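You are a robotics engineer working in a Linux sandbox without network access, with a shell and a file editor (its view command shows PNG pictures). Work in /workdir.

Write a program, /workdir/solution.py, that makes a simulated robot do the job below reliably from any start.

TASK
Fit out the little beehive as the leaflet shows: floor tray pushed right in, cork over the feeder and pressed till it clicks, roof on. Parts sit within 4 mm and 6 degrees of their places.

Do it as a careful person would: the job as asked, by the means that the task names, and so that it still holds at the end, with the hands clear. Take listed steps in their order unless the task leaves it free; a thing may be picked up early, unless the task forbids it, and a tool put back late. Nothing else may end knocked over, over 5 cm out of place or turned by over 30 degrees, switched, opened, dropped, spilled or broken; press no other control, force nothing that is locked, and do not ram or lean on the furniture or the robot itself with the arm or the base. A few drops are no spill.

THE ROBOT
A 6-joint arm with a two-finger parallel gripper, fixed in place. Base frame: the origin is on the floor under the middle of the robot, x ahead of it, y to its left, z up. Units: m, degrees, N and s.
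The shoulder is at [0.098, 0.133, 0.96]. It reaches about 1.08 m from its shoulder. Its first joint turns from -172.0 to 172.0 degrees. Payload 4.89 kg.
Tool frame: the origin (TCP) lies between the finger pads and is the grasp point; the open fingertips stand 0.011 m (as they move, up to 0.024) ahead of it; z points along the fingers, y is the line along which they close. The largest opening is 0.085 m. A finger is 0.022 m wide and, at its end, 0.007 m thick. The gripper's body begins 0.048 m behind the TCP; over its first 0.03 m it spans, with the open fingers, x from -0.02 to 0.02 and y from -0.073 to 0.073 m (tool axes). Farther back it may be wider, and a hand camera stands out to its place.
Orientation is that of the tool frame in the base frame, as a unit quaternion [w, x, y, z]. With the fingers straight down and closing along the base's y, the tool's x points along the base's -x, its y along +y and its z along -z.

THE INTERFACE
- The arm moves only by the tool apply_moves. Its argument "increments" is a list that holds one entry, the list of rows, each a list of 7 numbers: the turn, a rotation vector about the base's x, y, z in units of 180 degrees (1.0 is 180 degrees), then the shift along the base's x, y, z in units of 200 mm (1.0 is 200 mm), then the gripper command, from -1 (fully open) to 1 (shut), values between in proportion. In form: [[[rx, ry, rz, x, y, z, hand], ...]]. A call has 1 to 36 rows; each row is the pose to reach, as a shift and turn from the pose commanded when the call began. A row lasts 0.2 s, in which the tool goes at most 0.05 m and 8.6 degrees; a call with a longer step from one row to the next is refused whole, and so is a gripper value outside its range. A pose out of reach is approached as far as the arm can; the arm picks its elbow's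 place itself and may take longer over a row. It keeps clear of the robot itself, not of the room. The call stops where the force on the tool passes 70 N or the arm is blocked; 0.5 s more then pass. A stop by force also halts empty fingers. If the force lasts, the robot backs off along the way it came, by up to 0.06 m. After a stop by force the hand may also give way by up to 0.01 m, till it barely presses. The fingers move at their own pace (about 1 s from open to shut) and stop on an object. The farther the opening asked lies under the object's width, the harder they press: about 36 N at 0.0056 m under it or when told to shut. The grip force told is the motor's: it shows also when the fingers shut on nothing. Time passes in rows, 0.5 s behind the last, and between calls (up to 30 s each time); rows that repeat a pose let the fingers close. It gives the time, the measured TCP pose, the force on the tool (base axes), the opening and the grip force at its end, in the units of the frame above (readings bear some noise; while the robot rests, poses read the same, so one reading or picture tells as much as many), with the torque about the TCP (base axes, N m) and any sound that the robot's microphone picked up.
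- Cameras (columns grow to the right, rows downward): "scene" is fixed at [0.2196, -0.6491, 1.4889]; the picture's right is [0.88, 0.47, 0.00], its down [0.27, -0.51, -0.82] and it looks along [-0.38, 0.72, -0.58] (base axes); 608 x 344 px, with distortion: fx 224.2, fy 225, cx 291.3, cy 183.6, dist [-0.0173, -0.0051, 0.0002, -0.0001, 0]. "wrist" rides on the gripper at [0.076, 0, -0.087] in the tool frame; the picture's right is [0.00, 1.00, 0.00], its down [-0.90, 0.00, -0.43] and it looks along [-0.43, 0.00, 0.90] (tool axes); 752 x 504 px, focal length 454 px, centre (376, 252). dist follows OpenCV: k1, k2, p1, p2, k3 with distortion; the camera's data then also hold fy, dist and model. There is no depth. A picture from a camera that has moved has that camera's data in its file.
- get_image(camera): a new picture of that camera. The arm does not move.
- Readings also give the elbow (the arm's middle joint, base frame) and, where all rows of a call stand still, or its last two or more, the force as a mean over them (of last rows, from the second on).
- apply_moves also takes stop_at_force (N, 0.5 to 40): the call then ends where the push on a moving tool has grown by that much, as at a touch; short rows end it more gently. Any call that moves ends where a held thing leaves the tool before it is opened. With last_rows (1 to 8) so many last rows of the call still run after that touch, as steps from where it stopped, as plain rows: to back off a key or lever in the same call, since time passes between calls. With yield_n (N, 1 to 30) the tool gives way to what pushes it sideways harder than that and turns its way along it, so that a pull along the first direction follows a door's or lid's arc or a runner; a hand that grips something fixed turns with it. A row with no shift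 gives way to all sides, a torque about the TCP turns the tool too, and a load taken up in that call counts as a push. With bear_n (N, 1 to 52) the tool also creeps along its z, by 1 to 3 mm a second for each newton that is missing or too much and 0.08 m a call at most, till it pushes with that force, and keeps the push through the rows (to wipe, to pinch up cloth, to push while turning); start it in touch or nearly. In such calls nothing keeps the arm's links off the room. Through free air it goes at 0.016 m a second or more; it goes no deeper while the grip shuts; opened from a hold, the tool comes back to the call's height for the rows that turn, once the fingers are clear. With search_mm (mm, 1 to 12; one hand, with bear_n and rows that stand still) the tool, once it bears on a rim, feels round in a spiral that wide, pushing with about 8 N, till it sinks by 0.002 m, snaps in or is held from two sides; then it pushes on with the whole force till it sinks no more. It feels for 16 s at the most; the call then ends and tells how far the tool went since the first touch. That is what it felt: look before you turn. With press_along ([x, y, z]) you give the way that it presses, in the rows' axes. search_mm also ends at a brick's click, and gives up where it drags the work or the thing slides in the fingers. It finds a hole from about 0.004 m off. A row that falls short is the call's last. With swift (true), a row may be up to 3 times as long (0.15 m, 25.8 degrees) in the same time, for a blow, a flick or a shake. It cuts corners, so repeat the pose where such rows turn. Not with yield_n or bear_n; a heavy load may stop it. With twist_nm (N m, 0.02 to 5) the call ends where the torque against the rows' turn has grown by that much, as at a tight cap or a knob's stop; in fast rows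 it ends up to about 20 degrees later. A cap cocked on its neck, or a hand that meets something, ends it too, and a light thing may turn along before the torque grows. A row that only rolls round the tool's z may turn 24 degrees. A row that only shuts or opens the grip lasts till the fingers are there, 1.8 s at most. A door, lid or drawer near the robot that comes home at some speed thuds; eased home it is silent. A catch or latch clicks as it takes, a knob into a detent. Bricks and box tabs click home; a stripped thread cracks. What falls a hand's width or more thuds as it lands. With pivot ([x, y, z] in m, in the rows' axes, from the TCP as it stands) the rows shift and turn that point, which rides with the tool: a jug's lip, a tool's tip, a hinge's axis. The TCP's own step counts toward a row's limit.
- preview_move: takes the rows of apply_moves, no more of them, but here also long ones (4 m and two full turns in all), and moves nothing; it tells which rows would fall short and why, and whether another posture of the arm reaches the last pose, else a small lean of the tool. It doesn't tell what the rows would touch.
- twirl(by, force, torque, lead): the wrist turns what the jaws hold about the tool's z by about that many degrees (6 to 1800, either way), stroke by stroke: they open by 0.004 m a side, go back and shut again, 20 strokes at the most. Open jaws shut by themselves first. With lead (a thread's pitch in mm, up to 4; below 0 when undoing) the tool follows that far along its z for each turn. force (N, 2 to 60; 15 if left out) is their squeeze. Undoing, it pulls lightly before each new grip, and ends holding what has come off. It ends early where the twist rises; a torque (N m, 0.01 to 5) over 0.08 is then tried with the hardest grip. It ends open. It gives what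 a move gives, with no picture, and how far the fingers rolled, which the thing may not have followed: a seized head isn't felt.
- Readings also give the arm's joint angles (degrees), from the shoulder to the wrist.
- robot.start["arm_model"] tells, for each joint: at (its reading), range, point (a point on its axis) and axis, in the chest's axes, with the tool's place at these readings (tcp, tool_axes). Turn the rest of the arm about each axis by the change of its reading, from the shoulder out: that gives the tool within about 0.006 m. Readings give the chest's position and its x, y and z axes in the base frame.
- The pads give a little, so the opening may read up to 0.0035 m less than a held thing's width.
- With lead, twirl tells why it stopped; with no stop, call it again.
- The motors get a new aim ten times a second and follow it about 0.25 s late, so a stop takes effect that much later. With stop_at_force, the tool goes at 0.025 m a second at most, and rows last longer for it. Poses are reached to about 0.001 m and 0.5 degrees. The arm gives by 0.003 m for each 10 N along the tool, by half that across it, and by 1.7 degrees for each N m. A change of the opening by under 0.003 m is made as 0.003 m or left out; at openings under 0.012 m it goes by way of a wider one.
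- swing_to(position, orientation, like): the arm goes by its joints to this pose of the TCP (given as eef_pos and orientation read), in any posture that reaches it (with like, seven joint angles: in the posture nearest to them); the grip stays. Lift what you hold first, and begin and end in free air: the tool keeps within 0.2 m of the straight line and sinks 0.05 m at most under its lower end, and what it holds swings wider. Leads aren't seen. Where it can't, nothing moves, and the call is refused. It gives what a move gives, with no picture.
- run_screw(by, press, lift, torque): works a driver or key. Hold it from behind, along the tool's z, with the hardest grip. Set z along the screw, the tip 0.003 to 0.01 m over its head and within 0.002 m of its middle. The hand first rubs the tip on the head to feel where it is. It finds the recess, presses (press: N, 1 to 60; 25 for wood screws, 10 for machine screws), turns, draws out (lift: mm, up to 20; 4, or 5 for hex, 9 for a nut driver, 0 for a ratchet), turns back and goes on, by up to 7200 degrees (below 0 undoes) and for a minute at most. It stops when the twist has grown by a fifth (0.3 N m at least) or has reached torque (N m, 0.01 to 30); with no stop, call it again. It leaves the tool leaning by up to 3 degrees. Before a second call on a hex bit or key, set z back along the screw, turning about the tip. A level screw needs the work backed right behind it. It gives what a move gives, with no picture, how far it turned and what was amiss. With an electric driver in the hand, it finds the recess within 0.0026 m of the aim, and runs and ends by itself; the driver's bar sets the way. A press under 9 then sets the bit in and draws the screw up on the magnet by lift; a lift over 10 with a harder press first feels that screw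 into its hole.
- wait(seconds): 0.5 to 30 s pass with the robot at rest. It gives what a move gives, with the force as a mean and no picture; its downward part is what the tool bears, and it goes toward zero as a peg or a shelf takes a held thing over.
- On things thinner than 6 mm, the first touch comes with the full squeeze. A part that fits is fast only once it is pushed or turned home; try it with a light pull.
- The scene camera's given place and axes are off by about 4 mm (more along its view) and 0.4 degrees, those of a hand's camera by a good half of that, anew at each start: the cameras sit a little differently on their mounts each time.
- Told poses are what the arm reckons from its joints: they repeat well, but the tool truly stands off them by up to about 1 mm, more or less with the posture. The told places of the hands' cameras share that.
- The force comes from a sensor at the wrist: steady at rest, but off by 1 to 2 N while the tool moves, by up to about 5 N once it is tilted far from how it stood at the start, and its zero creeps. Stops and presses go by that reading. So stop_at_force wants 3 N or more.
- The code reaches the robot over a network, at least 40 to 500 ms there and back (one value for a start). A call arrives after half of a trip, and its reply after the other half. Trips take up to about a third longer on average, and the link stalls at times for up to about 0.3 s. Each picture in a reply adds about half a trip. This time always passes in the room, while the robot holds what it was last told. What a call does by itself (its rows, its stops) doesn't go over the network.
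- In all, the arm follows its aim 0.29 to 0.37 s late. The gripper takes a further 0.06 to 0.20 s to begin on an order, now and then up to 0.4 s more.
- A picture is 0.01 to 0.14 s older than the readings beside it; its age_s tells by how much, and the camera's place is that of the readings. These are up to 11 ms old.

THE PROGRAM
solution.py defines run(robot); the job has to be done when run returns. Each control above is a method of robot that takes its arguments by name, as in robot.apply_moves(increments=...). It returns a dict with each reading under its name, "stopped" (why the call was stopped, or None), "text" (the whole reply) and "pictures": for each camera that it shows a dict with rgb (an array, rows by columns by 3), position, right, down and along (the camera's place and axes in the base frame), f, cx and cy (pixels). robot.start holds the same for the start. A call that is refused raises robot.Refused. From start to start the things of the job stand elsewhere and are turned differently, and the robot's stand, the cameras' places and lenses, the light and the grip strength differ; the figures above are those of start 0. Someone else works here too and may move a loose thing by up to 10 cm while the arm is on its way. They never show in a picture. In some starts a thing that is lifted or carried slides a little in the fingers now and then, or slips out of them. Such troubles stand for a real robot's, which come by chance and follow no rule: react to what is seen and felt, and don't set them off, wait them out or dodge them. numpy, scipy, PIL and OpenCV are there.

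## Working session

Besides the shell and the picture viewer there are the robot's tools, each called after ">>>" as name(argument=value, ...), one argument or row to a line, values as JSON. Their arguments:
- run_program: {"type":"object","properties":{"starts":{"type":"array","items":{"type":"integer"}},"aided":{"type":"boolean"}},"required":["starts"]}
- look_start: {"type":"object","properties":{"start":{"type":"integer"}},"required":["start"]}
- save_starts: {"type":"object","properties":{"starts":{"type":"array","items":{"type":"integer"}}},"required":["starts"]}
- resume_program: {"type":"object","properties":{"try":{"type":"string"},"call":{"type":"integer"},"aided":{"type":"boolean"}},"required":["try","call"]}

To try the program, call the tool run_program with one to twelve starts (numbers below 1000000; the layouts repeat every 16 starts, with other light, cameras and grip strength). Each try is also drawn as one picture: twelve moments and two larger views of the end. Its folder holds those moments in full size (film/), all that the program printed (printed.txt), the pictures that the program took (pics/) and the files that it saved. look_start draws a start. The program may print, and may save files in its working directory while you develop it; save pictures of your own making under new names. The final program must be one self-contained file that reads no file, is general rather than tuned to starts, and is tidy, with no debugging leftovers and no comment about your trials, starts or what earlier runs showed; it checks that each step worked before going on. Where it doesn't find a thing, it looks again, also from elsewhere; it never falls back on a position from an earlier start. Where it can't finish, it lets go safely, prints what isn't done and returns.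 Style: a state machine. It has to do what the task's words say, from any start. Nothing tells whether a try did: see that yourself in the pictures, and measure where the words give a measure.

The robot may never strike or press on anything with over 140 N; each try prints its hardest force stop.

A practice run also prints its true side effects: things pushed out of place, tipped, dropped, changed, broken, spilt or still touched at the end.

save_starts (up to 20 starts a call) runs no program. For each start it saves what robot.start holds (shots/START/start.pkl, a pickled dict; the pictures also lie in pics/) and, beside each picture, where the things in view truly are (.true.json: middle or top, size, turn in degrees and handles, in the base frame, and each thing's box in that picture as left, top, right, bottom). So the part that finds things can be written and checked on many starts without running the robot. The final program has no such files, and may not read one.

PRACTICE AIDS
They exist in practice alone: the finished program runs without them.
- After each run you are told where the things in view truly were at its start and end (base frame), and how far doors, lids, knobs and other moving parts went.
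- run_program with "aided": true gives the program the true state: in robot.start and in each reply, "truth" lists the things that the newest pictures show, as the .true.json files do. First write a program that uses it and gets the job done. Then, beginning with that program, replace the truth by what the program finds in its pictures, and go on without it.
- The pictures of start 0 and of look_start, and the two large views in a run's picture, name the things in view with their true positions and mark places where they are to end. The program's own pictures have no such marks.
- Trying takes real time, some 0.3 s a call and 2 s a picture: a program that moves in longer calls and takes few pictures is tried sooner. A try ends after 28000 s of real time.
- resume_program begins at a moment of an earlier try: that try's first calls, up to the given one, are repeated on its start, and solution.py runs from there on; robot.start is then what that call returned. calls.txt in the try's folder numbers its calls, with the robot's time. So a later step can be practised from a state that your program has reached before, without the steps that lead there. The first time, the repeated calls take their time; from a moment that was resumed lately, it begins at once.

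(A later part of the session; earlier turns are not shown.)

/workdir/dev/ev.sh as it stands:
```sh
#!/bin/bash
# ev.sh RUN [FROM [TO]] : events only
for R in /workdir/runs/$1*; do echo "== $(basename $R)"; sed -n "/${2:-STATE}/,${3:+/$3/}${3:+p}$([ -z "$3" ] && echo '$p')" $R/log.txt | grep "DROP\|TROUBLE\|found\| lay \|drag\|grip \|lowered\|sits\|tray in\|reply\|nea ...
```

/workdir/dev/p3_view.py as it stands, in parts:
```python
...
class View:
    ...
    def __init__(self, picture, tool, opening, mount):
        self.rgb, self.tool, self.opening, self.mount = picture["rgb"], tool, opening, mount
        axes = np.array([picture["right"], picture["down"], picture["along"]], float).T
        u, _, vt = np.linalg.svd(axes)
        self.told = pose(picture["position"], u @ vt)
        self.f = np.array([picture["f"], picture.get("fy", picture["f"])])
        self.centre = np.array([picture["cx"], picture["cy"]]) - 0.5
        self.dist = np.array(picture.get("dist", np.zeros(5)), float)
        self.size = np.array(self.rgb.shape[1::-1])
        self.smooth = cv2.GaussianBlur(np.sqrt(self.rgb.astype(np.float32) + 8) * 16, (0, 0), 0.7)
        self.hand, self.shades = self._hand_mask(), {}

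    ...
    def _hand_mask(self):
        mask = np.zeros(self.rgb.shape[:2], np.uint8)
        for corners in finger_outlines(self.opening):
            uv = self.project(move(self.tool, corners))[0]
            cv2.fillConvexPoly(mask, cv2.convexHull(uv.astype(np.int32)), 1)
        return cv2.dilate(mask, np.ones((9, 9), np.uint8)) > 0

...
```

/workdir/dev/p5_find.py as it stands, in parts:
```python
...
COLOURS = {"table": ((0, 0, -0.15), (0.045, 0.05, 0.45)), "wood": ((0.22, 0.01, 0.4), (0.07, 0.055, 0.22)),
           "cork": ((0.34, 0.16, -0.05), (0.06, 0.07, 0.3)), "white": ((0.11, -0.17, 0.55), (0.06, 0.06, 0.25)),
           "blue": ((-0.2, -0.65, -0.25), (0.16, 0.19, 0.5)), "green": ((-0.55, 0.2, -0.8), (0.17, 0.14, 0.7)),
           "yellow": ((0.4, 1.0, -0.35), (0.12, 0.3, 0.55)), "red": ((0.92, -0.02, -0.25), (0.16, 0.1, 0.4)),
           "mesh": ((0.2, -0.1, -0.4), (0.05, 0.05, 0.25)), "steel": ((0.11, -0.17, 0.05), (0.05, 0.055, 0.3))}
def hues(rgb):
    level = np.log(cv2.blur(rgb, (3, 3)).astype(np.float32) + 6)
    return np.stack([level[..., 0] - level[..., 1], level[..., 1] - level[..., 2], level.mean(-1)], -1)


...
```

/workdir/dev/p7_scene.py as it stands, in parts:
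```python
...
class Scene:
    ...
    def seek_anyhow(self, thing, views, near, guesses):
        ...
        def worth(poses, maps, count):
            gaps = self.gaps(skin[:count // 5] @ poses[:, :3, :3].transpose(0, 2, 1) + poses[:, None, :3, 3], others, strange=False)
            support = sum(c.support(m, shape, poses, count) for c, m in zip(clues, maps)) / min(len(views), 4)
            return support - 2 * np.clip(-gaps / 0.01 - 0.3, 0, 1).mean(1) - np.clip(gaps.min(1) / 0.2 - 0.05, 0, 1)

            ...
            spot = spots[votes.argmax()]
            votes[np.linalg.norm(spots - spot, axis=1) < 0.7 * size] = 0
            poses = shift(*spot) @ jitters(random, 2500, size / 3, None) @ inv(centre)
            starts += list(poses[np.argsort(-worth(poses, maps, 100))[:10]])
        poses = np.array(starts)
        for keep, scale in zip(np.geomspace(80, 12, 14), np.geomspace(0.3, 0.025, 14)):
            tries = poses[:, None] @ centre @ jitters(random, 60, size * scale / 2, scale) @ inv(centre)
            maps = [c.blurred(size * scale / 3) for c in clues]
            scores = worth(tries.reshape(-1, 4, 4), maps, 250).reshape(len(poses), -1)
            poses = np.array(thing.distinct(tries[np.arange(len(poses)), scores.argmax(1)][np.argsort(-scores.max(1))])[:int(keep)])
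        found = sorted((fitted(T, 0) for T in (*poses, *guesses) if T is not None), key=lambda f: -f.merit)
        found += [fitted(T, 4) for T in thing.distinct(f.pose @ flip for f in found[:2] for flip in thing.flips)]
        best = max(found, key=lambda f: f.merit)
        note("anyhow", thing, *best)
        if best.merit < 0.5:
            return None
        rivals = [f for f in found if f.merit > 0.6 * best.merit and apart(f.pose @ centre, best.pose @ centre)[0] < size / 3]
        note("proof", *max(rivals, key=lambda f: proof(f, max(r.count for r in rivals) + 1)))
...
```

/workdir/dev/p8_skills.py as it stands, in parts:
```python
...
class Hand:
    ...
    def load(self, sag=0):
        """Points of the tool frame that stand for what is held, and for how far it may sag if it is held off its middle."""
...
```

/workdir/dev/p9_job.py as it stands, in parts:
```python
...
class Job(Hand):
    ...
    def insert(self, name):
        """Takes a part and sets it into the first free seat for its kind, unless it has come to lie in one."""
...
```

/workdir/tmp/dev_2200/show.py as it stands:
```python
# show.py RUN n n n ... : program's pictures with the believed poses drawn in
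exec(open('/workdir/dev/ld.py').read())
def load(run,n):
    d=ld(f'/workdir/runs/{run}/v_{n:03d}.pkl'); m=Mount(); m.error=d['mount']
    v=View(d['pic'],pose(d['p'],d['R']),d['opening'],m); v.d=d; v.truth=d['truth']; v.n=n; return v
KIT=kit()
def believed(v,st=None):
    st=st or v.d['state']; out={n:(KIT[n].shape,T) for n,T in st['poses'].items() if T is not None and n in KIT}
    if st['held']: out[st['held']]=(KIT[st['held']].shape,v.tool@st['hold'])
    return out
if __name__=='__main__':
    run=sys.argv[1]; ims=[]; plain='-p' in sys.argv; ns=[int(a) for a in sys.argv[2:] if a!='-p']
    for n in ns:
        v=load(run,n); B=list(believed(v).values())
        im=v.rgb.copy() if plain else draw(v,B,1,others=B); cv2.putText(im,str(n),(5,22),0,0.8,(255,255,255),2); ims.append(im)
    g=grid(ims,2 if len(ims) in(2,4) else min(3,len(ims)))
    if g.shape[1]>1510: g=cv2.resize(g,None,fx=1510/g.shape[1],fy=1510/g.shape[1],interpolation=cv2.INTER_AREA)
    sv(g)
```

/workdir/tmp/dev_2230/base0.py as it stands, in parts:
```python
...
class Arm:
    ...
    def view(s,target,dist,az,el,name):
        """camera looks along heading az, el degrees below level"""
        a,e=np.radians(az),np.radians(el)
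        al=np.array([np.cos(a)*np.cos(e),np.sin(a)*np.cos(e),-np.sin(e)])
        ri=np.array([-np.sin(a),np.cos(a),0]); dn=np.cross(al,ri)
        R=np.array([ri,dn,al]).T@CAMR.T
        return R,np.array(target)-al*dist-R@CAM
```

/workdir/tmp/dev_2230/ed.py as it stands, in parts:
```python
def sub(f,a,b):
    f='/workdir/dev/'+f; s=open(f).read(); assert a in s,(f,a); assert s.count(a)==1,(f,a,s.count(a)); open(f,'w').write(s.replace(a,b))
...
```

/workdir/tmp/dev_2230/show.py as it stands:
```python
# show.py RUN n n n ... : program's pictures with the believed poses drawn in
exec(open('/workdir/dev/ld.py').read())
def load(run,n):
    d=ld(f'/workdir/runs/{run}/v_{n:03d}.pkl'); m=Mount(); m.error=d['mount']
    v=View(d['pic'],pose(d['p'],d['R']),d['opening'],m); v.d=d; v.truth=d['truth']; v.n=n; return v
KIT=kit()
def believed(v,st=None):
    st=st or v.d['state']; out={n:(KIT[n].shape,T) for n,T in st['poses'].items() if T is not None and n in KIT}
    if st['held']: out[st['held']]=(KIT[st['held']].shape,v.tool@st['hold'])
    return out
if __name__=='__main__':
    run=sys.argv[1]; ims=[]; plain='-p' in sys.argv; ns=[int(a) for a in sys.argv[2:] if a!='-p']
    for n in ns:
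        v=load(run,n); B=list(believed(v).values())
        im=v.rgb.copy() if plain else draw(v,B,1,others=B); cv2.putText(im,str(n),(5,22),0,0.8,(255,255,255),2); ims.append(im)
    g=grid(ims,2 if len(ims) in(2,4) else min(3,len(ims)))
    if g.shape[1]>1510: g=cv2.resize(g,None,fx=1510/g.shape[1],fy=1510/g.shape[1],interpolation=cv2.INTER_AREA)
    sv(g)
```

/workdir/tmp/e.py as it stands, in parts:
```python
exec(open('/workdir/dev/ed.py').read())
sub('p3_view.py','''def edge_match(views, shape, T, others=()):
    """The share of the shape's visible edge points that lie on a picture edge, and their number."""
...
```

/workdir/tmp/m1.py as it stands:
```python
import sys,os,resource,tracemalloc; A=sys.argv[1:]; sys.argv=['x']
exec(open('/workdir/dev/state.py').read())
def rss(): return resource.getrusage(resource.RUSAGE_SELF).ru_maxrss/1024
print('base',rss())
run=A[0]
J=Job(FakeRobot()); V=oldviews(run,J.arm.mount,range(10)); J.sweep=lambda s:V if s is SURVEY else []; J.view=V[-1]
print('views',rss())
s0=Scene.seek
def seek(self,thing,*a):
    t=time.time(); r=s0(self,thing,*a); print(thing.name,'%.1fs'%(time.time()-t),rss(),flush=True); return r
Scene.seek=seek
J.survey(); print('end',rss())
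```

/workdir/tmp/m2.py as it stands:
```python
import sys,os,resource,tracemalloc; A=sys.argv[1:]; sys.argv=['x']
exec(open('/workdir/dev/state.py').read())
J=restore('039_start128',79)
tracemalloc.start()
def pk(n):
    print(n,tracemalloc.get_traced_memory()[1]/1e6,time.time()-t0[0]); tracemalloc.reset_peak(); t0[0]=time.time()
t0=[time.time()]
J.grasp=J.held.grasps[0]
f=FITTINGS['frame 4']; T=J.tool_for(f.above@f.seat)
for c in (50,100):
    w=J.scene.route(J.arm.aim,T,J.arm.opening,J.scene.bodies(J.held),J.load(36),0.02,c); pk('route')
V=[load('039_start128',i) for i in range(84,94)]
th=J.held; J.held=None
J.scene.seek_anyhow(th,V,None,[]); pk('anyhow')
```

```bash
cd /workdir; sed -n '1,/^class Blot/p;/^class Clues/,$p' dev/p5_find.py
```

```text
# ---------------------------------------------------------------- finding things by their colours

# Logarithms of red to green, of green to blue and of the brightness, less the table's: middle and spread.
COLOURS = {"table": ((0, 0, -0.15), (0.045, 0.05, 0.45)), "wood": ((0.22, 0.01, 0.4), (0.07, 0.055, 0.22)),
           "cork": ((0.34, 0.16, -0.05), (0.06, 0.07, 0.3)), "white": ((0.11, -0.17, 0.55), (0.06, 0.06, 0.25)),
           "blue": ((-0.2, -0.65, -0.25), (0.16, 0.19, 0.5)), "green": ((-0.55, 0.2, -0.8), (0.17, 0.14, 0.7)),
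           "yellow": ((0.4, 1.0, -0.35), (0.12, 0.3, 0.55)), "red": ((0.92, -0.02, -0.25), (0.16, 0.1, 0.4)),
           "mesh": ((0.2, -0.1, -0.4), (0.05, 0.05, 0.25)), "steel": ((0.11, -0.17, 0.05), (0.05, 0.055, 0.3))}


def hues(rgb):
    level = np.log(cv2.blur(rgb, (3, 3)).astype(np.float32) + 6)
    return np.stack([level[..., 0] - level[..., 1], level[..., 1] - level[..., 2], level.mean(-1)], -1)


def table_hue(views):
    """The colour of the table top, the commonest pale green in the pictures."""
    h = np.vstack([hues(v.rgb)[::4, ::4].reshape(-1, 3) for v in views])
    hue = np.median(h[(np.abs(h[:, 1] - h[:, 0] - 0.39) < 0.21) & (np.abs(h[:, 0] + h[:, 1] - 0.15) < 0.4)], 0)
    return np.median(h[np.linalg.norm(h[:, :2] - hue[:2], axis=1) < 0.08], 0)


def likeness(view, colour, table):
    """How much each pixel looks like this colour, from 0 to 1."""
    if colour not in view.shades:
        h = hues(view.rgb) - np.float32(table)
        bare = np.hypot(h[..., 0], h[..., 1]) < 0.06
        h[..., 2] -= np.clip(np.median(h[bare, 2]), -0.3, 0.3) if bare.mean() > 0.05 else 0
        middle, width = np.float32(COLOURS[colour])
        view.shades[colour] = 1 / (1 + (np.sum(((h - middle) / width) ** 2, -1) / 5) ** 3)
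    return view.shades[colour]


def covered(view, things):
    """The pixels that the hand or these things cover."""
    mask = view.hand.astype(np.uint8)
    for shape, T in things:
        for solid in shape.solids:
            corners = move(T, solid.corners)
            if move(inv(view.camera), corners)[:, 2].min() > 0.02:
                cv2.fillConvexPoly(mask, cv2.convexHull(view.project(corners)[0].astype(np.int32)), 1)
    return mask > 0


class Blot:
class Clues:
    """What a picture shows beyond the known things: for each colour of a sought shape, where it is and shouldn't be."""

    STEP = 2

    def __init__(self, view, shape, bodies, table, hue):
        self.view, self.names = view, sorted({s.colour for s in shape.solids})
        rays, eye = view.rays(self.STEP), view.camera[:3, 3]
        self.depth = (TABLE - eye[2]) / np.minimum(rays[..., 2], -1e-3)
        expected = np.where(table.margin(eye + rays * self.depth[..., None]) > 0, "table", "floor").astype("U8")
        for other, T in bodies:
            for solid in other.solids:
                self.draw(solid, T, rays, expected)

        def small(image):
            return cv2.resize(np.float32(image), self.depth.shape[::-1], interpolation=cv2.INTER_AREA)

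        explained = np.max([small(likeness(view, c, hue)) * cv2.dilate(np.float32(expected == c), np.ones((4, 4))) for c in COLOURS], 0)
        drops = (eye[2] - TABLE - np.arange(0, 0.3, 0.02)[:, None, None]) / np.maximum(-rays[..., 2], 1e-3)
        strange = ((table.depth(eye + rays * drops[..., None]) < 0.005) & (drops <= self.depth + MM) & (drops > 0)).any(0)
        trust = np.where(strange, 0.15, np.where(expected == "floor", 0.4, 1))
        own = [small(likeness(view, c, hue)) * trust for c in self.names]
        if shape is EXCLUDER:
            own = [cv2.morphologyEx(own[0], cv2.MORPH_CLOSE, np.ones((5, 5)))]
            explained *= 1 - own[0] * (expected == "table")
        self.maps = np.array([((shade + np.max(own, 0)) / 2 - explained - 0.1) * (1 - small(view.hand)) for shade in own])

    def draw(self, solid, T, rays, expected):
        """Enters a solid into the maps of depth and of expected colour."""
        uv = self.view.project(move(T, solid.corners))[0] / self.STEP
        low, high = (np.clip(end, 0, self.depth.shape[::-1]).astype(int) for end in (uv.min(0), uv.max(0) + 2))
        patch = np.s_[low[1]:high[1], low[0]:high[0]]
        rate = rays[patch] @ (T[:3, :3] @ solid.planes[:, :3].T) + 1e-12
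        t = -(solid.planes @ inv(T) @ self.view.camera[:, 3]) / rate
        enter, leave = np.where(rate < 0, t, 0).max(-1), np.where(rate > 0, t, 9).min(-1)
        nearest = enter < np.minimum(leave, self.depth[patch])
        self.depth[patch][nearest], expected[patch][nearest] = enter[nearest], solid.colour

    def blurred(self, blur):
        """The maps, blurred by a length at the depth of the picture's middle."""
        pixels = blur * self.view.f[0] / self.STEP / np.median(self.depth)
        return np.array([cv2.GaussianBlur(np.float32(m), (0, 0), pixels) for m in self.maps])

    def read(self, maps, points, layers):
        """The maps' values at these points; zero where they are hidden."""
        uv, inside = self.view.project(points)
        col, row = (np.clip(uv[..., i] / self.STEP, 0, self.depth.shape[1 - i] - 1).astype(int) for i in (0, 1))
        depth = (points - self.view.camera[:3, 3]) @ self.view.camera[:3, 2]
        return maps[layers, row, col] * (inside & (depth < self.depth[row, col] + 6 * MM))

    def support(self, maps, shape, poses, count):
        """How well the picture bears out each of the poses, from -1 to about 1."""
        points, normals, colours = (a[:count] for a in shape.skin)
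        eyes = np.einsum("nji,nj->ni", poses[:, :3, :3], self.view.camera[:3, 3] - poses[:, :3, 3])
        facing = np.maximum(eyes @ normals.T - np.sum(points * normals, 1), 0) / np.linalg.norm(eyes - shape.middle, axis=1)[:, None]
        at = points @ poses[:, :3, :3].transpose(0, 2, 1) + poses[:, None, :3, 3]
        return 4 * np.mean(facing * self.read(maps, at, np.searchsorted(self.names, colours)), 1)
```

```bash
cd /workdir; cat > tmp/p.py <<'EOF'
import sys; sys.path.insert(0,'dev')
from ed import *
sub('p5_find.py','''    if colour not in view.shades:
        h = hues(view.rgb) - np.float32(table)
        bare = np.hypot(h[..., 0], h[..., 1]) < 0.06
        h[..., 2] -= np.clip(np.median(h[bare, 2]), -0.3, 0.3) if bare.mean() > 0.05 else 0
        middle, width = np.float32(COLOURS[colour])
        view.shades[colour] = 1 / (1 + (np.sum(((h - middle) / width) ** 2, -1) / 5) ** 3)
    return view.shades[colour]
''','''    if view.tints is None:
        h = view.tints = hues(view.rgb) - np.float32(table)
        bare = np.hypot(h[..., 0], h[..., 1]) < 0.06
        h[..., 2] -= np.clip(np.median(h[bare, 2]), -0.3, 0.3) if bare.mean() > 0.05 else 0
    middle, width = np.float32(COLOURS[colour])
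    return 1 / (1 + ((view.tints - middle) ** 2 @ (0.2 / width ** 2)) ** 3)
''')
sub('p3_view.py','self.hand, self.shades = self._hand_mask(), {}','self.hand, self.tints = self._hand_mask(), None')
sub('p7_scene.py','''            scores = worth(tries.reshape(-1, 4, 4), maps, 250).reshape(len(poses), -1)
''','''            scores = np.concatenate([worth(some.reshape(-1, 4, 4), maps, 250) for some in np.array_split(tries, 1 + len(tries) // 12)])
            scores = scores.reshape(len(poses), -1)
''')
EOF
python3 tmp/p.py; grep -n "shades" dev/*.py tmp/*.py | grep -v "p5_find\|p7_scene" | head; python3 tmp/m1.py 039_start127; python3 tmp/m2.py
```

```text
tmp/f1.py:20:        shades=[(v,np.where(covered(v,known),np.nan,likeness(v,blot.colour,hue))) for v in V]
tmp/f1.py:22:        G=blot.guesses(shades,rest,cells); t1=time.time()
tmp/p.py:8:        view.shades[colour] = 1 / (1 + (np.sum(((h - middle) / width) ** 2, -1) / 5) ** 3)
tmp/p.py:9:    return view.shades[colour]
tmp/p.py:17:sub('p3_view.py','self.hand, self.shades = self._hand_mask(), {}','self.hand, self.tints = self._hand_mask(), None')
tmp/p3_old.py:26:        self.hand, self.shades = self._hand_mask(), {}
tmp/p7_old.py:90:        shades = [(v, np.where(covered(v, screens), np.nan, likeness(v, blot.colour, self.hue))) for v in views]
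tmp/p7_old.py:92:        guesses = [g for rest in thing.rests for g in blot.guesses(shades, rest, cells)]
tmp/p7_old.py:99:                merit = 1.5 * edge_match(views, shape, T, others)[0] + blot.contrast(shades, T[None], 4 * MM)[0]
base 90.25390625
views 156.55078125
hive 1.8s 225.703125
roof 1.1s 226.328125
crown board 1.9s 229.453125
floor tray 1.9s 229.578125
feeder 0.4s 229.578125
rack 9.1s 251.046875
gate 3.8s 251.046875
gate holder 1.2s 251.046875
cork 1.5s 251.046875
end 251.046875
route 26.010975 0.6251306533813477
route 52.027375 1.1137754917144775
anyhow 326.622725 22.86436676979065
```

```bash
cd /workdir; cat dev/tl.py; python3 - <<'EOF'
import pickle
d=pickle.load(open('/workdir/runs/039_start124/v_060.pkl','rb'))
for t in d['truth'][:4]: print(t)
EOF
dev/ev.sh 039_start133 "frame 4" "crown board"
```

```text
# tl.py RUN NAME [FROM TO]: changes of a thing's true pose over the pictures
import sys,glob,pickle,numpy as np
prev=None; a,b=(map(int,sys.argv[3:5]) if len(sys.argv)>3 else (0,999))
for f in sorted(glob.glob(f'/workdir/runs/{sys.argv[1]}/v_*.pkl')):
    n=int(f[-7:-4])
    if not a<=n<=b: continue
    d=pickle.load(open(f,'rb')); ts=[t for t in d['truth'] or [] if sys.argv[2] in t['name']]
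    prev=prev or []
    for t in ts:
        k=np.r_[np.array(t['centre'])*1000,t.get('yaw',0),t.get('tilt',0)]
        if not any(np.abs(k-p).max()<2.5 for p in prev[-8:]): print(n,t['name'],k.astype(int),'held' if d['state'] and d['state']['held'] else ''); prev.append(k)
{'name': 'hive body', 'centre': [0.59, 0.308, 0.813], 'size': [0.244, 0.166, 0.146], 'yaw': -43.0, 'tilt': 0, 'foot_top_z': [0.74, 0.886]}
{'name': 'floor tray', 'centre': [0.583, 0.336, 0.762], 'size': [0.21, 0.11, 0.028], 'yaw': -43.0, 'tilt': 0, 'foot_top_z': [0.748, 0.776]}
{'name': 'entrance gate', 'centre': [0.506, 0.295, 0.802], 'size': [0.06, 0.026, 0.072], 'yaw': -43.0, 'tilt': 0, 'foot_top_z': [0.766, 0.838]}
{'name': 'queen excluder', 'centre': [0.633, 0.288, 0.821], 'size': [0.004, 0.111, 0.111], 'yaw': -43.0, 'tilt': 0, 'foot_top_z': [0.766, 0.877]}
== 039_start133
#302 v90 t832 grip frame 4 0.0179 41.5 [-0.06  0.12  1.36]
#305 v91 t842    reply stopped in row 18: the held thing left the tool; the commanded pose is now the measured one [0.4 0.3 0.1] 
#305 v91 t842 TROUBLE the frame 4 slipped out of the fingers
#321 v98 t895 found frame 4 [685.6 212.2 882.0|-35.3 -76.1 -40.3]
#332 v102 t947 grip frame 4 0 31.7 [-4.4   4.71 16.22]
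#334 v102 t952 TROUBLE the fingers missed the frame 4
#350 v109 t1013 found frame 4 [687.4 212.3 882.7|-34.8 -76.7 -39.3]
#361 v113 t1067 grip frame 4 0 31.9 [-3.52  3.76 14.49]
#363 v113 t1073 TROUBLE the fingers missed the frame 4
#379 v120 t1132 found frame 4 [690.3 211.8 883.9|-34.4 -77.7 -38.2]
#390 v124 t1188 grip frame 4 0 32.1 [-1.92  2.18 15.23]
#392 v124 t1193 TROUBLE the fingers missed the frame 4
#408 v131 t1251 found frame 4 [693.7 211.4 884.4|-33.3 -78.4 -36.9]
#419 v135 t1306    reply stopped in row 1: the held thing left the tool; the commanded pose is now the measured one [-2.8 -2.4  1.5] 
#419 v135 t1306 grip frame 4 0 33.8 [-7.2  -0.21 18.37]
#421 v135 t1310 TROUBLE the fingers missed the frame 4
#437 v142 t1369 found frame 4 [694.3 209.8 885.3|-34.1 -78.9 -37.6]
#448 v146 t1424 grip frame 4 0.01 41.8 [ 0.42 -0.16  1.24]
#450 v147 t1426 lay frame 4 [610.6 93.7 740.0|-0.0 -0.0 -90.0] [610.6 93.7 740.0|-0.0 -0.0 -90.0]
#466 v151 t1480 grip frame 4 0.0179 41.9 [-0.05 -0.01  0.85]
#483 v154 t1519 lowered frame 4 [0.6 0.2 4.5|-0.0 -0.2 0.3]
#486 v155 t1523 sits frame 4 True [0.0 -0.6 1.6|0.0 0.0 -0.3]
```

```bash
cd /workdir; sed -n '/#321 /,/#450 /p' runs/039_start133/log.txt | grep -v "refit\|settle" | cut -c1-170; python3 dev/show.py 039_start133 99 101 102 145; cat dev/p6_things.py
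```

```text
#321 v98 t895 anyhow frame 4 0.7057 [685.6 212.2 882.0|-35.3 -76.1 -40.3] 0.4922 2309 0.4437 -0.000492
#321 v98 t895 proof 0.7057 [685.6 212.2 882.0|-35.3 -76.1 -40.3] 0.4922 2309 0.4437 -0.000492
#321 v98 t895 found frame 4 [685.6 212.2 882.0|-35.3 -76.1 -40.3]
#325 v100 t932 grasp frame 4 [7.7 -5.8 118.6|-102.1 -109.1 12.4] 2.77 [-0.061  0.04   0.053]
#330 v102 t942 near 0.6677 259
#332 v102 t947 grip frame 4 0 31.7 [-4.4   4.71 16.22]
#334 v102 t952 TROUBLE the fingers missed the frame 4
#335 v102 t957 STATE put the frame 4 in
#344 v106 t976 anyhow frame 4 0.6064 [687.5 212.2 882.2|-35.1 -76.9 -39.4] 0.5311 1278 0.1828 -0.0008433
#344 v106 t976 proof 0.6064 [687.5 212.2 882.2|-35.1 -76.9 -39.4] 0.5311 1278 0.1828 -0.0008433
#350 v109 t1013 anyhow frame 4 0.704 [687.4 212.3 882.7|-34.8 -76.7 -39.3] 0.5038 2257 0.4179 -0.0006649
#350 v109 t1013 proof 0.704 [687.4 212.3 882.7|-34.8 -76.7 -39.3] 0.5038 2257 0.4179 -0.0006649
#350 v109 t1013 found frame 4 [687.4 212.3 882.7|-34.8 -76.7 -39.3]
#354 v111 t1048 grasp frame 4 [7.7 -5.8 118.6|-102.1 -109.1 12.4] 2.77 [-0.062  0.039  0.052]
#359 v113 t1062 near 0.6186 257
#361 v113 t1067 grip frame 4 0 31.9 [-3.52  3.76 14.49]
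#363 v113 t1073 TROUBLE the fingers missed the frame 4
#364 v113 t1077 STATE put the frame 4 in
#373 v117 t1097 anyhow frame 4 0.5983 [690.4 211.6 883.4|-34.9 -77.8 -38.1] 0.522 1279 0.1841 -0.001782
#373 v117 t1097 proof 0.5983 [690.4 211.6 883.4|-34.9 -77.8 -38.1] 0.522 1279 0.1841 -0.001782
#379 v120 t1132 anyhow frame 4 0.6579 [690.2 211.6 884.2|-34.7 -77.6 -37.8] 0.4788 2244 0.375 -0.001175
#379 v120 t1132 proof 0.6574 [690.3 211.8 883.9|-34.4 -77.7 -38.2] 0.4813 2253 0.369 -0.001262
#379 v120 t1132 found frame 4 [690.3 211.8 883.9|-34.4 -77.7 -38.2]
#383 v122 t1172 grasp frame 4 [7.7 -5.8 118.6|-102.1 -109.1 12.4] 2.77 [-0.063  0.038  0.051]
#388 v124 t1182 near 0.5418 216
#390 v124 t1188 grip frame 4 0 32.1 [-1.92  2.18 15.23]
#392 v124 t1193 TROUBLE the fingers missed the frame 4
#393 v124 t1198 STATE put the frame 4 in
#402 v128 t1217 anyhow frame 4 0.567 [693.8 211.2 883.9|-33.5 -78.5 -36.9] 0.496 1286 0.1718 -0.00115
#402 v128 t1217 proof 0.567 [693.8 211.2 883.9|-33.5 -78.5 -36.9] 0.496 1286 0.1718 -0.00115
#408 v131 t1251 anyhow frame 4 0.6609 [693.7 211.4 884.4|-33.3 -78.4 -36.9] 0.4772 2275 0.3839 -0.0008817
#408 v131 t1251 proof 0.6609 [693.7 211.4 884.4|-33.3 -78.4 -36.9] 0.4772 2275 0.3839 -0.0008817
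#408 v131 t1251 found frame 4 [693.7 211.4 884.4|-33.3 -78.4 -36.9]
#412 v133 t1288 grasp frame 4 [7.7 15.0 118.1|119.8 98.9 -69.3] 3.241 [0.    0.038 0.059]
#417 v135 t1300 near 0.5177 298
#419 v135 t1306    reply stopped in row 1: the held thing left the tool; the commanded pose is now the measured one [-2.8 -2.4  1.5] 
#419 v135 t1306 grip frame 4 0 33.8 [-7.2  -0.21 18.37]
#421 v135 t1310 TROUBLE the fingers missed the frame 4
#422 v135 t1315 STATE put the frame 4 in
#431 v139 t1335 anyhow frame 4 0.5517 [694.5 210.1 884.4|-34.0 -78.6 -37.7] 0.4782 1146 0.1793 -0.0008584
#431 v139 t1335 proof 0.5517 [694.5 210.1 884.4|-34.0 -78.6 -37.7] 0.4782 1146 0.1793 -0.0008584
#437 v142 t1369 anyhow frame 4 0.641 [694.3 209.8 885.3|-34.1 -78.9 -37.6] 0.484 2202 0.3313 7.744e-05
#437 v142 t1369 proof 0.641 [694.3 209.8 885.3|-34.1 -78.9 -37.6] 0.484 2202 0.3313 7.744e-05
#437 v142 t1369 found frame 4 [694.3 209.8 885.3|-34.1 -78.9 -37.6]
#441 v144 t1407 grasp frame 4 [17.5 59.5 96.0|69.3 -69.3 -69.3] 1 [ 0.007 -0.007  0.09 ]
#446 v146 t1418 near 0.7091 163
#448 v146 t1424 grip frame 4 0.01 41.8 [ 0.42 -0.16  1.24]
#448 v146 t1424 draw out [0.0 0.0 25.0|0.0 0.0 0.0]
#450 v147 t1426 hold frame 4 0.5942 95 [0.2 0.7 0.1|0.5 -0.0 -0.1]


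# ---------------------------------------------------------------- the things and the ways to hold them

UPRIGHT = np.eye(4)
FACE_DOWN, ON_BACK = resting(GATE, turn(X, 68)), resting(GATE, turn(X, -90))


class Grasp:
    """A way to hold a thing: where the closed fingertips stand (mm), the line of closing, and where the hand is."""

    def __init__(self, tip, closing, body, width, opening, cost=0.0):
        self.width, self.opening, self.cost = width * MM, opening * MM, cost
        self.loosened = min(max(width + 5.5, 15), opening) * MM
        z, y = -unit(body), unit(closing)
        self.pose = self.entry = pose(np.array(tip) * MM - z * tip_ahead(self.width), np.array([np.cross(y, z), y, z]).T)

    def askew(self, axis, degrees):
        """The same grasp, come to at an angle about this axis: the closing fingers turn the thing into line."""
        grasp, tip = copy.copy(self), shift(*move(self.pose, (0, 0, tip_ahead(self.width) - 8 * MM)))
        grasp.entry, grasp.cost = tip @ turn(axis, degrees) @ inv(tip) @ self.pose, self.cost + abs(degrees) / 12
        return grasp

    def held_at(self, T):
        """The like grasp with the hand at the pose T of the thing's frame."""
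        grasp = copy.copy(self)
        grasp.pose = grasp.entry = T
        return grasp

    def moved(self, T, cost=0.0):
        """The like grasp at another place of the thing."""
        grasp = copy.copy(self)
        grasp.pose, grasp.entry, grasp.cost = T @ self.pose, T @ self.entry, self.cost + cost
        return grasp

    def clears_table(self, T):
        """Whether the open hand is clear of the table when the thing has the pose T over it."""
        spheres = hand_spheres(self.opening)
        return (move(T @ self.pose, spheres[:, :3])[:, 2] > spheres[:, 3]).all()


class Lay:
    """A way to lay a thing on the table.

    How it comes to rest, the grasps to use, the poses in which it may be let go, and the lay to follow, if any.
    """

    def __init__(self, shape, rest, grasps, releases=None, then=None):
        centring = shift(*-move(rest, shape.middle)[:2])
        self.rest, self.grasps, self.then = centring @ resting(shape, rest), grasps, then
        self.releases = [centring @ resting(shape, T) for T in releases or [rest]]


def propped(shape, rest, angles):
    """Poses on one edge, from which the shape falls into the pose rest."""
    corners = move(rest, shape.corners)
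    edges = [(shift(*(out * (corners @ out).max())), np.cross(Z, out)) for out in (X, -X, Y, -Y)]
    return [edge @ turn(axis, angle) @ inv(edge) @ resting(shape, rest) for angle in angles for edge, axis in edges]


def from_above(x, y, z, closing, width, opening, leans=(0, 15, 30, 42, 52), cost=0.0, inset=0.0):
    """Grasps down to the height z, upright or leaning, with the camera on either side.

    Leaning fingers are set farther in by the inset, to keep their lower corners over the place.
    """
    side = np.cross(closing, Z)
    return [Grasp((x, y, z + 11 * np.sin(abs(a))) - side * inset * np.sin(a), s * np.array(closing),
                  Z * np.cos(a) + side * np.sin(a), width, opening, cost + abs(a))
            for a in np.radians(sorted({*leans, *(-a for a in leans)})) for s in (1, -1)]


def all_round(z, width, opening, step, leans):
    return [g for a in np.radians(np.arange(0, 180, step))
            for g in from_above(0, 0, z, (np.cos(a), np.sin(a), 0), width, opening, leans, inset=9)]


def edge_grasps(ys, zs, width, opening, depth=14):
    """Grasps across x on the four edges of a slab that spans these ys and zs (mm)."""
    grasps, halves = [], np.array([ys[1] - ys[0], zs[1] - zs[0]]) / 2
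    for quarter in range(4):
        along, out = np.roll(halves, quarter)
        T = at_mm(0, np.mean(ys), np.mean(zs)) @ turn(X, 90 * quarter)
        grasps += [g.moved(T) for y in np.array((-1, -0.5, 0, 0.5, 1)) * (along - 12)
                   for g in from_above(0, y, out - depth, X, width, opening, (0, 22, 45, 62), 0.5 + abs(y) / 80, 9)]
    return grasps


def frame_lug_grasps():
    """Grasps on the ends of a frame's top bar, from one of its faces."""
    grasps = [Grasp((11 * np.sin(abs(a)) - 7, 48.5 + 11 * np.cos(a) - 20 * min(np.sin(a), 0), 96), s * Z,
                    X * np.cos(a) + Y * np.sin(a), 8, 21, 1 + abs(a)) for a in np.radians((0, 20, 35, 50, -12)) for s in (1, -1)]
    grasps += [g.askew(Y, a) for g in grasps for a in (-20, 20)]
    upturned = shift(z=0.096) @ turn(X, 180) @ shift(z=-0.096)
    return [g.moved(A @ B) for g in grasps for A in (UPRIGHT, turn(Z, 180)) for B in (UPRIGHT, upturned)]


def lug_grasps():
    """Grasps on the gate's lug, with the hand leaning from the gate's top toward its front."""
    return [Grasp((0, -16 + 2.5 * np.sin(a), 59), s * X, Z * np.cos(a) - Y * np.sin(a), 10, 30, abs(a - 0.7))
            for a in np.radians((22, 30, 36, 42, 48, 55)) for s in (1, -1)]


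def sheet_grasps():
    """Grasps on the excluder's top, best a little off its middle so that both its upper corners are in sight."""
    grasps = [g for y in (-7, 7, -21, 21, -36, 36) for g in from_above(0, y, 95, X, 4, 20)]
    return [g.moved(UPRIGHT, abs(move(inv(g.pose), (0, 0, 0.095))[0] - 0.007) / 0.03) for g in grasps]


def corner_grasps():
    """Grasps on the excluder's corners, the upper ones first."""
    return [g.moved(at_mm(0, 0, 55.5) @ turn(X, a), abs(a)) for a in (45, -45, 135, -135) for g in from_above(0, 0, 52, X, 4, 20, (0,))]


def with_skews(grasps, angles):
    """These grasps, and the same come to with the hand tipped toward one finger; a thick bar stays askew in them."""
    skews = [g.askew(g.pose[:3, 0], s * a) for a in angles for s in (1, -1) for g in grasps if g.cost < 1.4]
    return grasps + [g.held_at(g.entry) if g.width > 9 * MM else g for g in skews]


def side_grasps():
    """Grasps on the gate's two sides, from its back."""
    bodies = [Y * np.cos(a) + Z * np.sin(a) for a in np.radians(np.r_[-36:12:4, 12:81:8])]
    return [Grasp((0, -1.5, z) - 9 * body, s * X, body, 60, opening, 0.02 * abs(58 - z) + (80 - opening) / 20)
            for body in bodies for s in (1, -1) for z in (58, 46, 66) for opening in (80, 70)]


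def end_grasps():
    """Grasps on the gate's two ends: square to its plate, or level when it lies face down."""
    bodies = [Y * np.cos(a) + X * np.sin(a) for a in np.radians(np.arange(-70, 71, 10))]
    square = [Grasp((x, -1.5, 36) - 8 * body, s * Z, body, 72, 85, 1 + abs(x) / 40)
              for body in bodies for s in (1, -1) for x in (-16, -8, 0, 8, 16)]
    middle = move(FACE_DOWN, GATE.corners)[:, 1].min() / MM + 38
    level = [g for x in (0, -6, 6) for g in from_above(x, middle, 1.3, Y, 76, 85, (0, 15, 22, 28, 32, 36, 42), 1.5 + abs(x) / 30)]
    return square + [g.moved(inv(FACE_DOWN)) for g in level]


def skewed_grasps():
    """Grasps on the gate's sides, for when it lies face down and the hand can't come square to it."""
    return [g.askew(FACE_DOWN[2, :3], a) for g in side_grasps() if g.opening > 0.075 for a in (-24, -16, -8, 8, 16, 24)]


@functools.cache
def lays_of(shape):
    """The ways to lay a thing anew when it lies so that none of its grasps can be had, the most direct first."""
    if shape is GATE:
        plate = [g.moved(at_mm(0, -1.5, 0) @ turn(Z, 90)) for g in edge_grasps(both(30), (0, 72), 3, 18)]
        lug = [g.moved(at_mm(0, 0, 63) @ turn(X, 90)) for g in from_above(0, 0, 6, X, 10, 26, inset=9)]
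        anyhow = with_skews(lug + plate, (20,)) + side_grasps() + end_grasps()
        back = Lay(GATE, ON_BACK, side_grasps(), [shift(y=-6 * MM) @ turn(X, -a) for a in (32, 24, 17)])
        return [back, Lay(GATE, FACE_DOWN, side_grasps() + skewed_grasps() + end_grasps(), [turn(X, a) for a in (69, 77, 85)], back),
                Lay(GATE, ON_BACK, anyhow, propped(GATE, ON_BACK, (15, 35, 55))),
                Lay(GATE, FACE_DOWN, anyhow, propped(GATE, turn(X, 90), (35, 55)), back)]
    if shape is FRAME:
        anyhow = with_skews(edge_grasps(both(47), (0, 100), 17, 33), (14, 28)) + frame_lug_grasps()
        standing = Lay(FRAME, UPRIGHT, anyhow)
        return [standing, Lay(FRAME, turn(Y, 90), anyhow, [turn(Y, 90)] + propped(FRAME, turn(Y, 90), (35, 55)), standing)]
    if shape is FEEDER:
        across = edge_grasps(both(54.5), (0, 104), 55, 76, 24) + from_above(0, 0, 84, Y, 8, 32, inset=13)
        standing = Lay(FEEDER, UPRIGHT, across)
        return [standing, Lay(FEEDER, turn(X, 90), across, then=standing)]
    if shape is CORK:
        rim = [g.moved(shift(z=0.013) @ turn(g.pose[:3, 1], 90) @ shift(z=-0.013)) for g in all_round(5, 40, 62, 15, (0, 20))]
        upturned = [g.moved(shift(z=0.019) @ turn(X, 180)) for g in all_round(1.5, 40, 62, 15, (0, 20, 35, 44))]
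        faces = [Grasp((*spoke * 8, 9.5), s * Z, (*spoke, 0), 19, 32, 1) for spoke in circle(0, 0, 1, 24) for s in (1, -1)]
        across = all_round(3, 40, 62, 15, (0, 20, 35, 48)) + rim + upturned + with_skews(faces, (20,))
        standing = Lay(CORK, UPRIGHT, across, [turn(X, a) for a in (0, 20, 40, 55)])
        return [standing, Lay(CORK, turn(X, 90), across, then=standing)]
    if shape is EXCLUDER:
        rim = with_skews(edge_grasps(both(55.5), (0, 111), 4, 22, 17), (14, 28))
        return [Lay(EXCLUDER, turn(X, a), rim) for a in (0, 90, -90, 180)]
    if shape is BOARD:
        return [Lay(BOARD, UPRIGHT, all_round(7.5, 22, 44, 22.5, (0, 15, 30, 45)))]
    if shape is TRAY:
        return [Lay(TRAY, UPRIGHT, [g for y in (0, -25, 25) for g in from_above(-101.5, y, 5.5, X, 7, 26, cost=abs(y) / 30)])]
    if shape is ROOF:
        return [Lay(ROOF, UPRIGHT, [g for x in (0, -30, 30) for g in from_above(x, 0, 61, Y, 20, 42, cost=abs(x) / 20)])]
    return []


class Thing:
    """A thing of the job: what it looks like, how it may lie and be held, and where it is."""

    def __init__(self, name, shape, blot, grasps=(), rests=(UPRIGHT,), alike=1, play=(1, 6, 1)):
        self.name, self.shape, self.blot, self.grasps, self.rests = name, shape, blot, grasps, rests
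        self.play = np.array([5, 0.6, 5, *play])
        self.turns = [turn(Z, 360 * i / alike) for i in range(alike)]
        self.centre = blot.middle if shape in (GATE, CORK, BOARD) else shape.middle
        self.pose = self.holder = self.seat = None
        self.lost, self.haunts, self.lays = False, [], lays_of(shape)

    @property
    def body(self):
        return self.shape, self.pose

    @property
    def middle(self):
        return move(self.pose, self.shape.middle)

    def flips(self):
        """Quarter and half turns after which the thing takes up much the same room."""
        size = self.shape.high - self.shape.low
        turns = [R for R in Rotation.create_group("O").as_matrix() if np.allclose(np.abs(R @ size), size, rtol=0.25)]
        return self.distinct(shift(*self.centre) @ pose(R=R) @ shift(*-self.centre) for R in turns)

    def telltales(self):
        """Which edge points tell the flips apart, by standing out where one of them has nothing."""
        return np.max([self.shape.depth(move(flip, self.shape.points)) for flip in self.flips], 0) > 6 * MM

    def distinct(self, poses):
        """The poses, without those in which the thing would look the same as in an earlier one."""
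        kept, marks = [], np.c_[self.centre + 0.035 * np.eye(3), np.ones(3)].T
        for T in poses:
            if not kept or np.abs((np.array(kept)[:, None] - T @ np.array(self.turns)) @ marks).max((2, 3)).min() > 0.012:
                kept.append(T)
        return kept


def outline_of(*solids):
    return [Solid(np.vstack([s.corners for s in solids]) / MM)]


def kit():
    """The things of the job, in the order in which they are easiest to find."""
    gate_rests = [FACE_DOWN, ON_BACK, resting(GATE, turn(X, 90)), shift(z=6 * MM)]
    gate_rests += [resting(GATE, turn(X, 84) @ turn(Z, a)) for a in (-50, -28, 28, 50)]
    things = [
        Thing("hive", HIVE, Blot("yellow", [box(both(122), both(68), (FLOOR, RIM))], 18),
              [g for y in both(62) for g in from_above(0, y, 110, Y, 12, 40, (0, 15))]),
        Thing("roof", ROOF, Blot("red", outline_of(*ROOF.solids[:2]), 20),
              [g for x in (0, -20, 20) for g in from_above(x, 0, 61, Y, 20, 42, cost=abs(x) / 20)], alike=2),
        Thing("crown board", BOARD, Blot("wood", BOARD.solids[:1], 18),
              [g for closing, cost in ((X, 0), (Y, 0.6)) for g in from_above(0, 0, 7.5, closing, 22, 44, (0, 15, 30), cost)], play=(1, 6, 6)),
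        Thing("floor tray", TRAY, Blot("white", outline_of(*TRAY.solids), 18),
              from_above(-101.5, 0, 5.5, X, 7, 26, (0, 15, 30)), play=(0.1, 6, 0.3)),
        Thing("feeder", FEEDER, Blot("green", outline_of(*FEEDER.solids), 14),
              from_above(0, 0, 82, Y, 8, 32, (0, 15)), alike=2),
        Thing("rack", RACK, None),
        Thing("gate", GATE, Blot("blue", [box(both(30), (-3, 0), (0, 72))], 10), lug_grasps(), gate_rests),
        Thing("gate holder", STAND, Blot("cork", outline_of(*STAND.solids), 10), alike=2),
        Thing("cork", CORK, Blot("cork", [prism(circle(0, 0, 20, 12), 2, (7, 19))], 8),
              all_round(8.5, 40, 62, 15, (0, 15, 25, 32, 40)), alike=12),
        Thing("excluder", EXCLUDER, None, with_skews(sheet_grasps(), (14, 28)), alike=2)]
    bar_grasps = [g for z in (87, 90.5, 94) for y in (0, -24, 24)
                  for g in from_above(0, y, z, X, 18, 29, (0, 15, 30, 42), (z - 87) / 40 + abs(y) / 30)]
    things += [Thing(f"frame {i + 1}", FRAME, None, with_skews(bar_grasps, (14, 28)), alike=2) for i in range(4)]
    return {thing.name: thing for thing in things}
```

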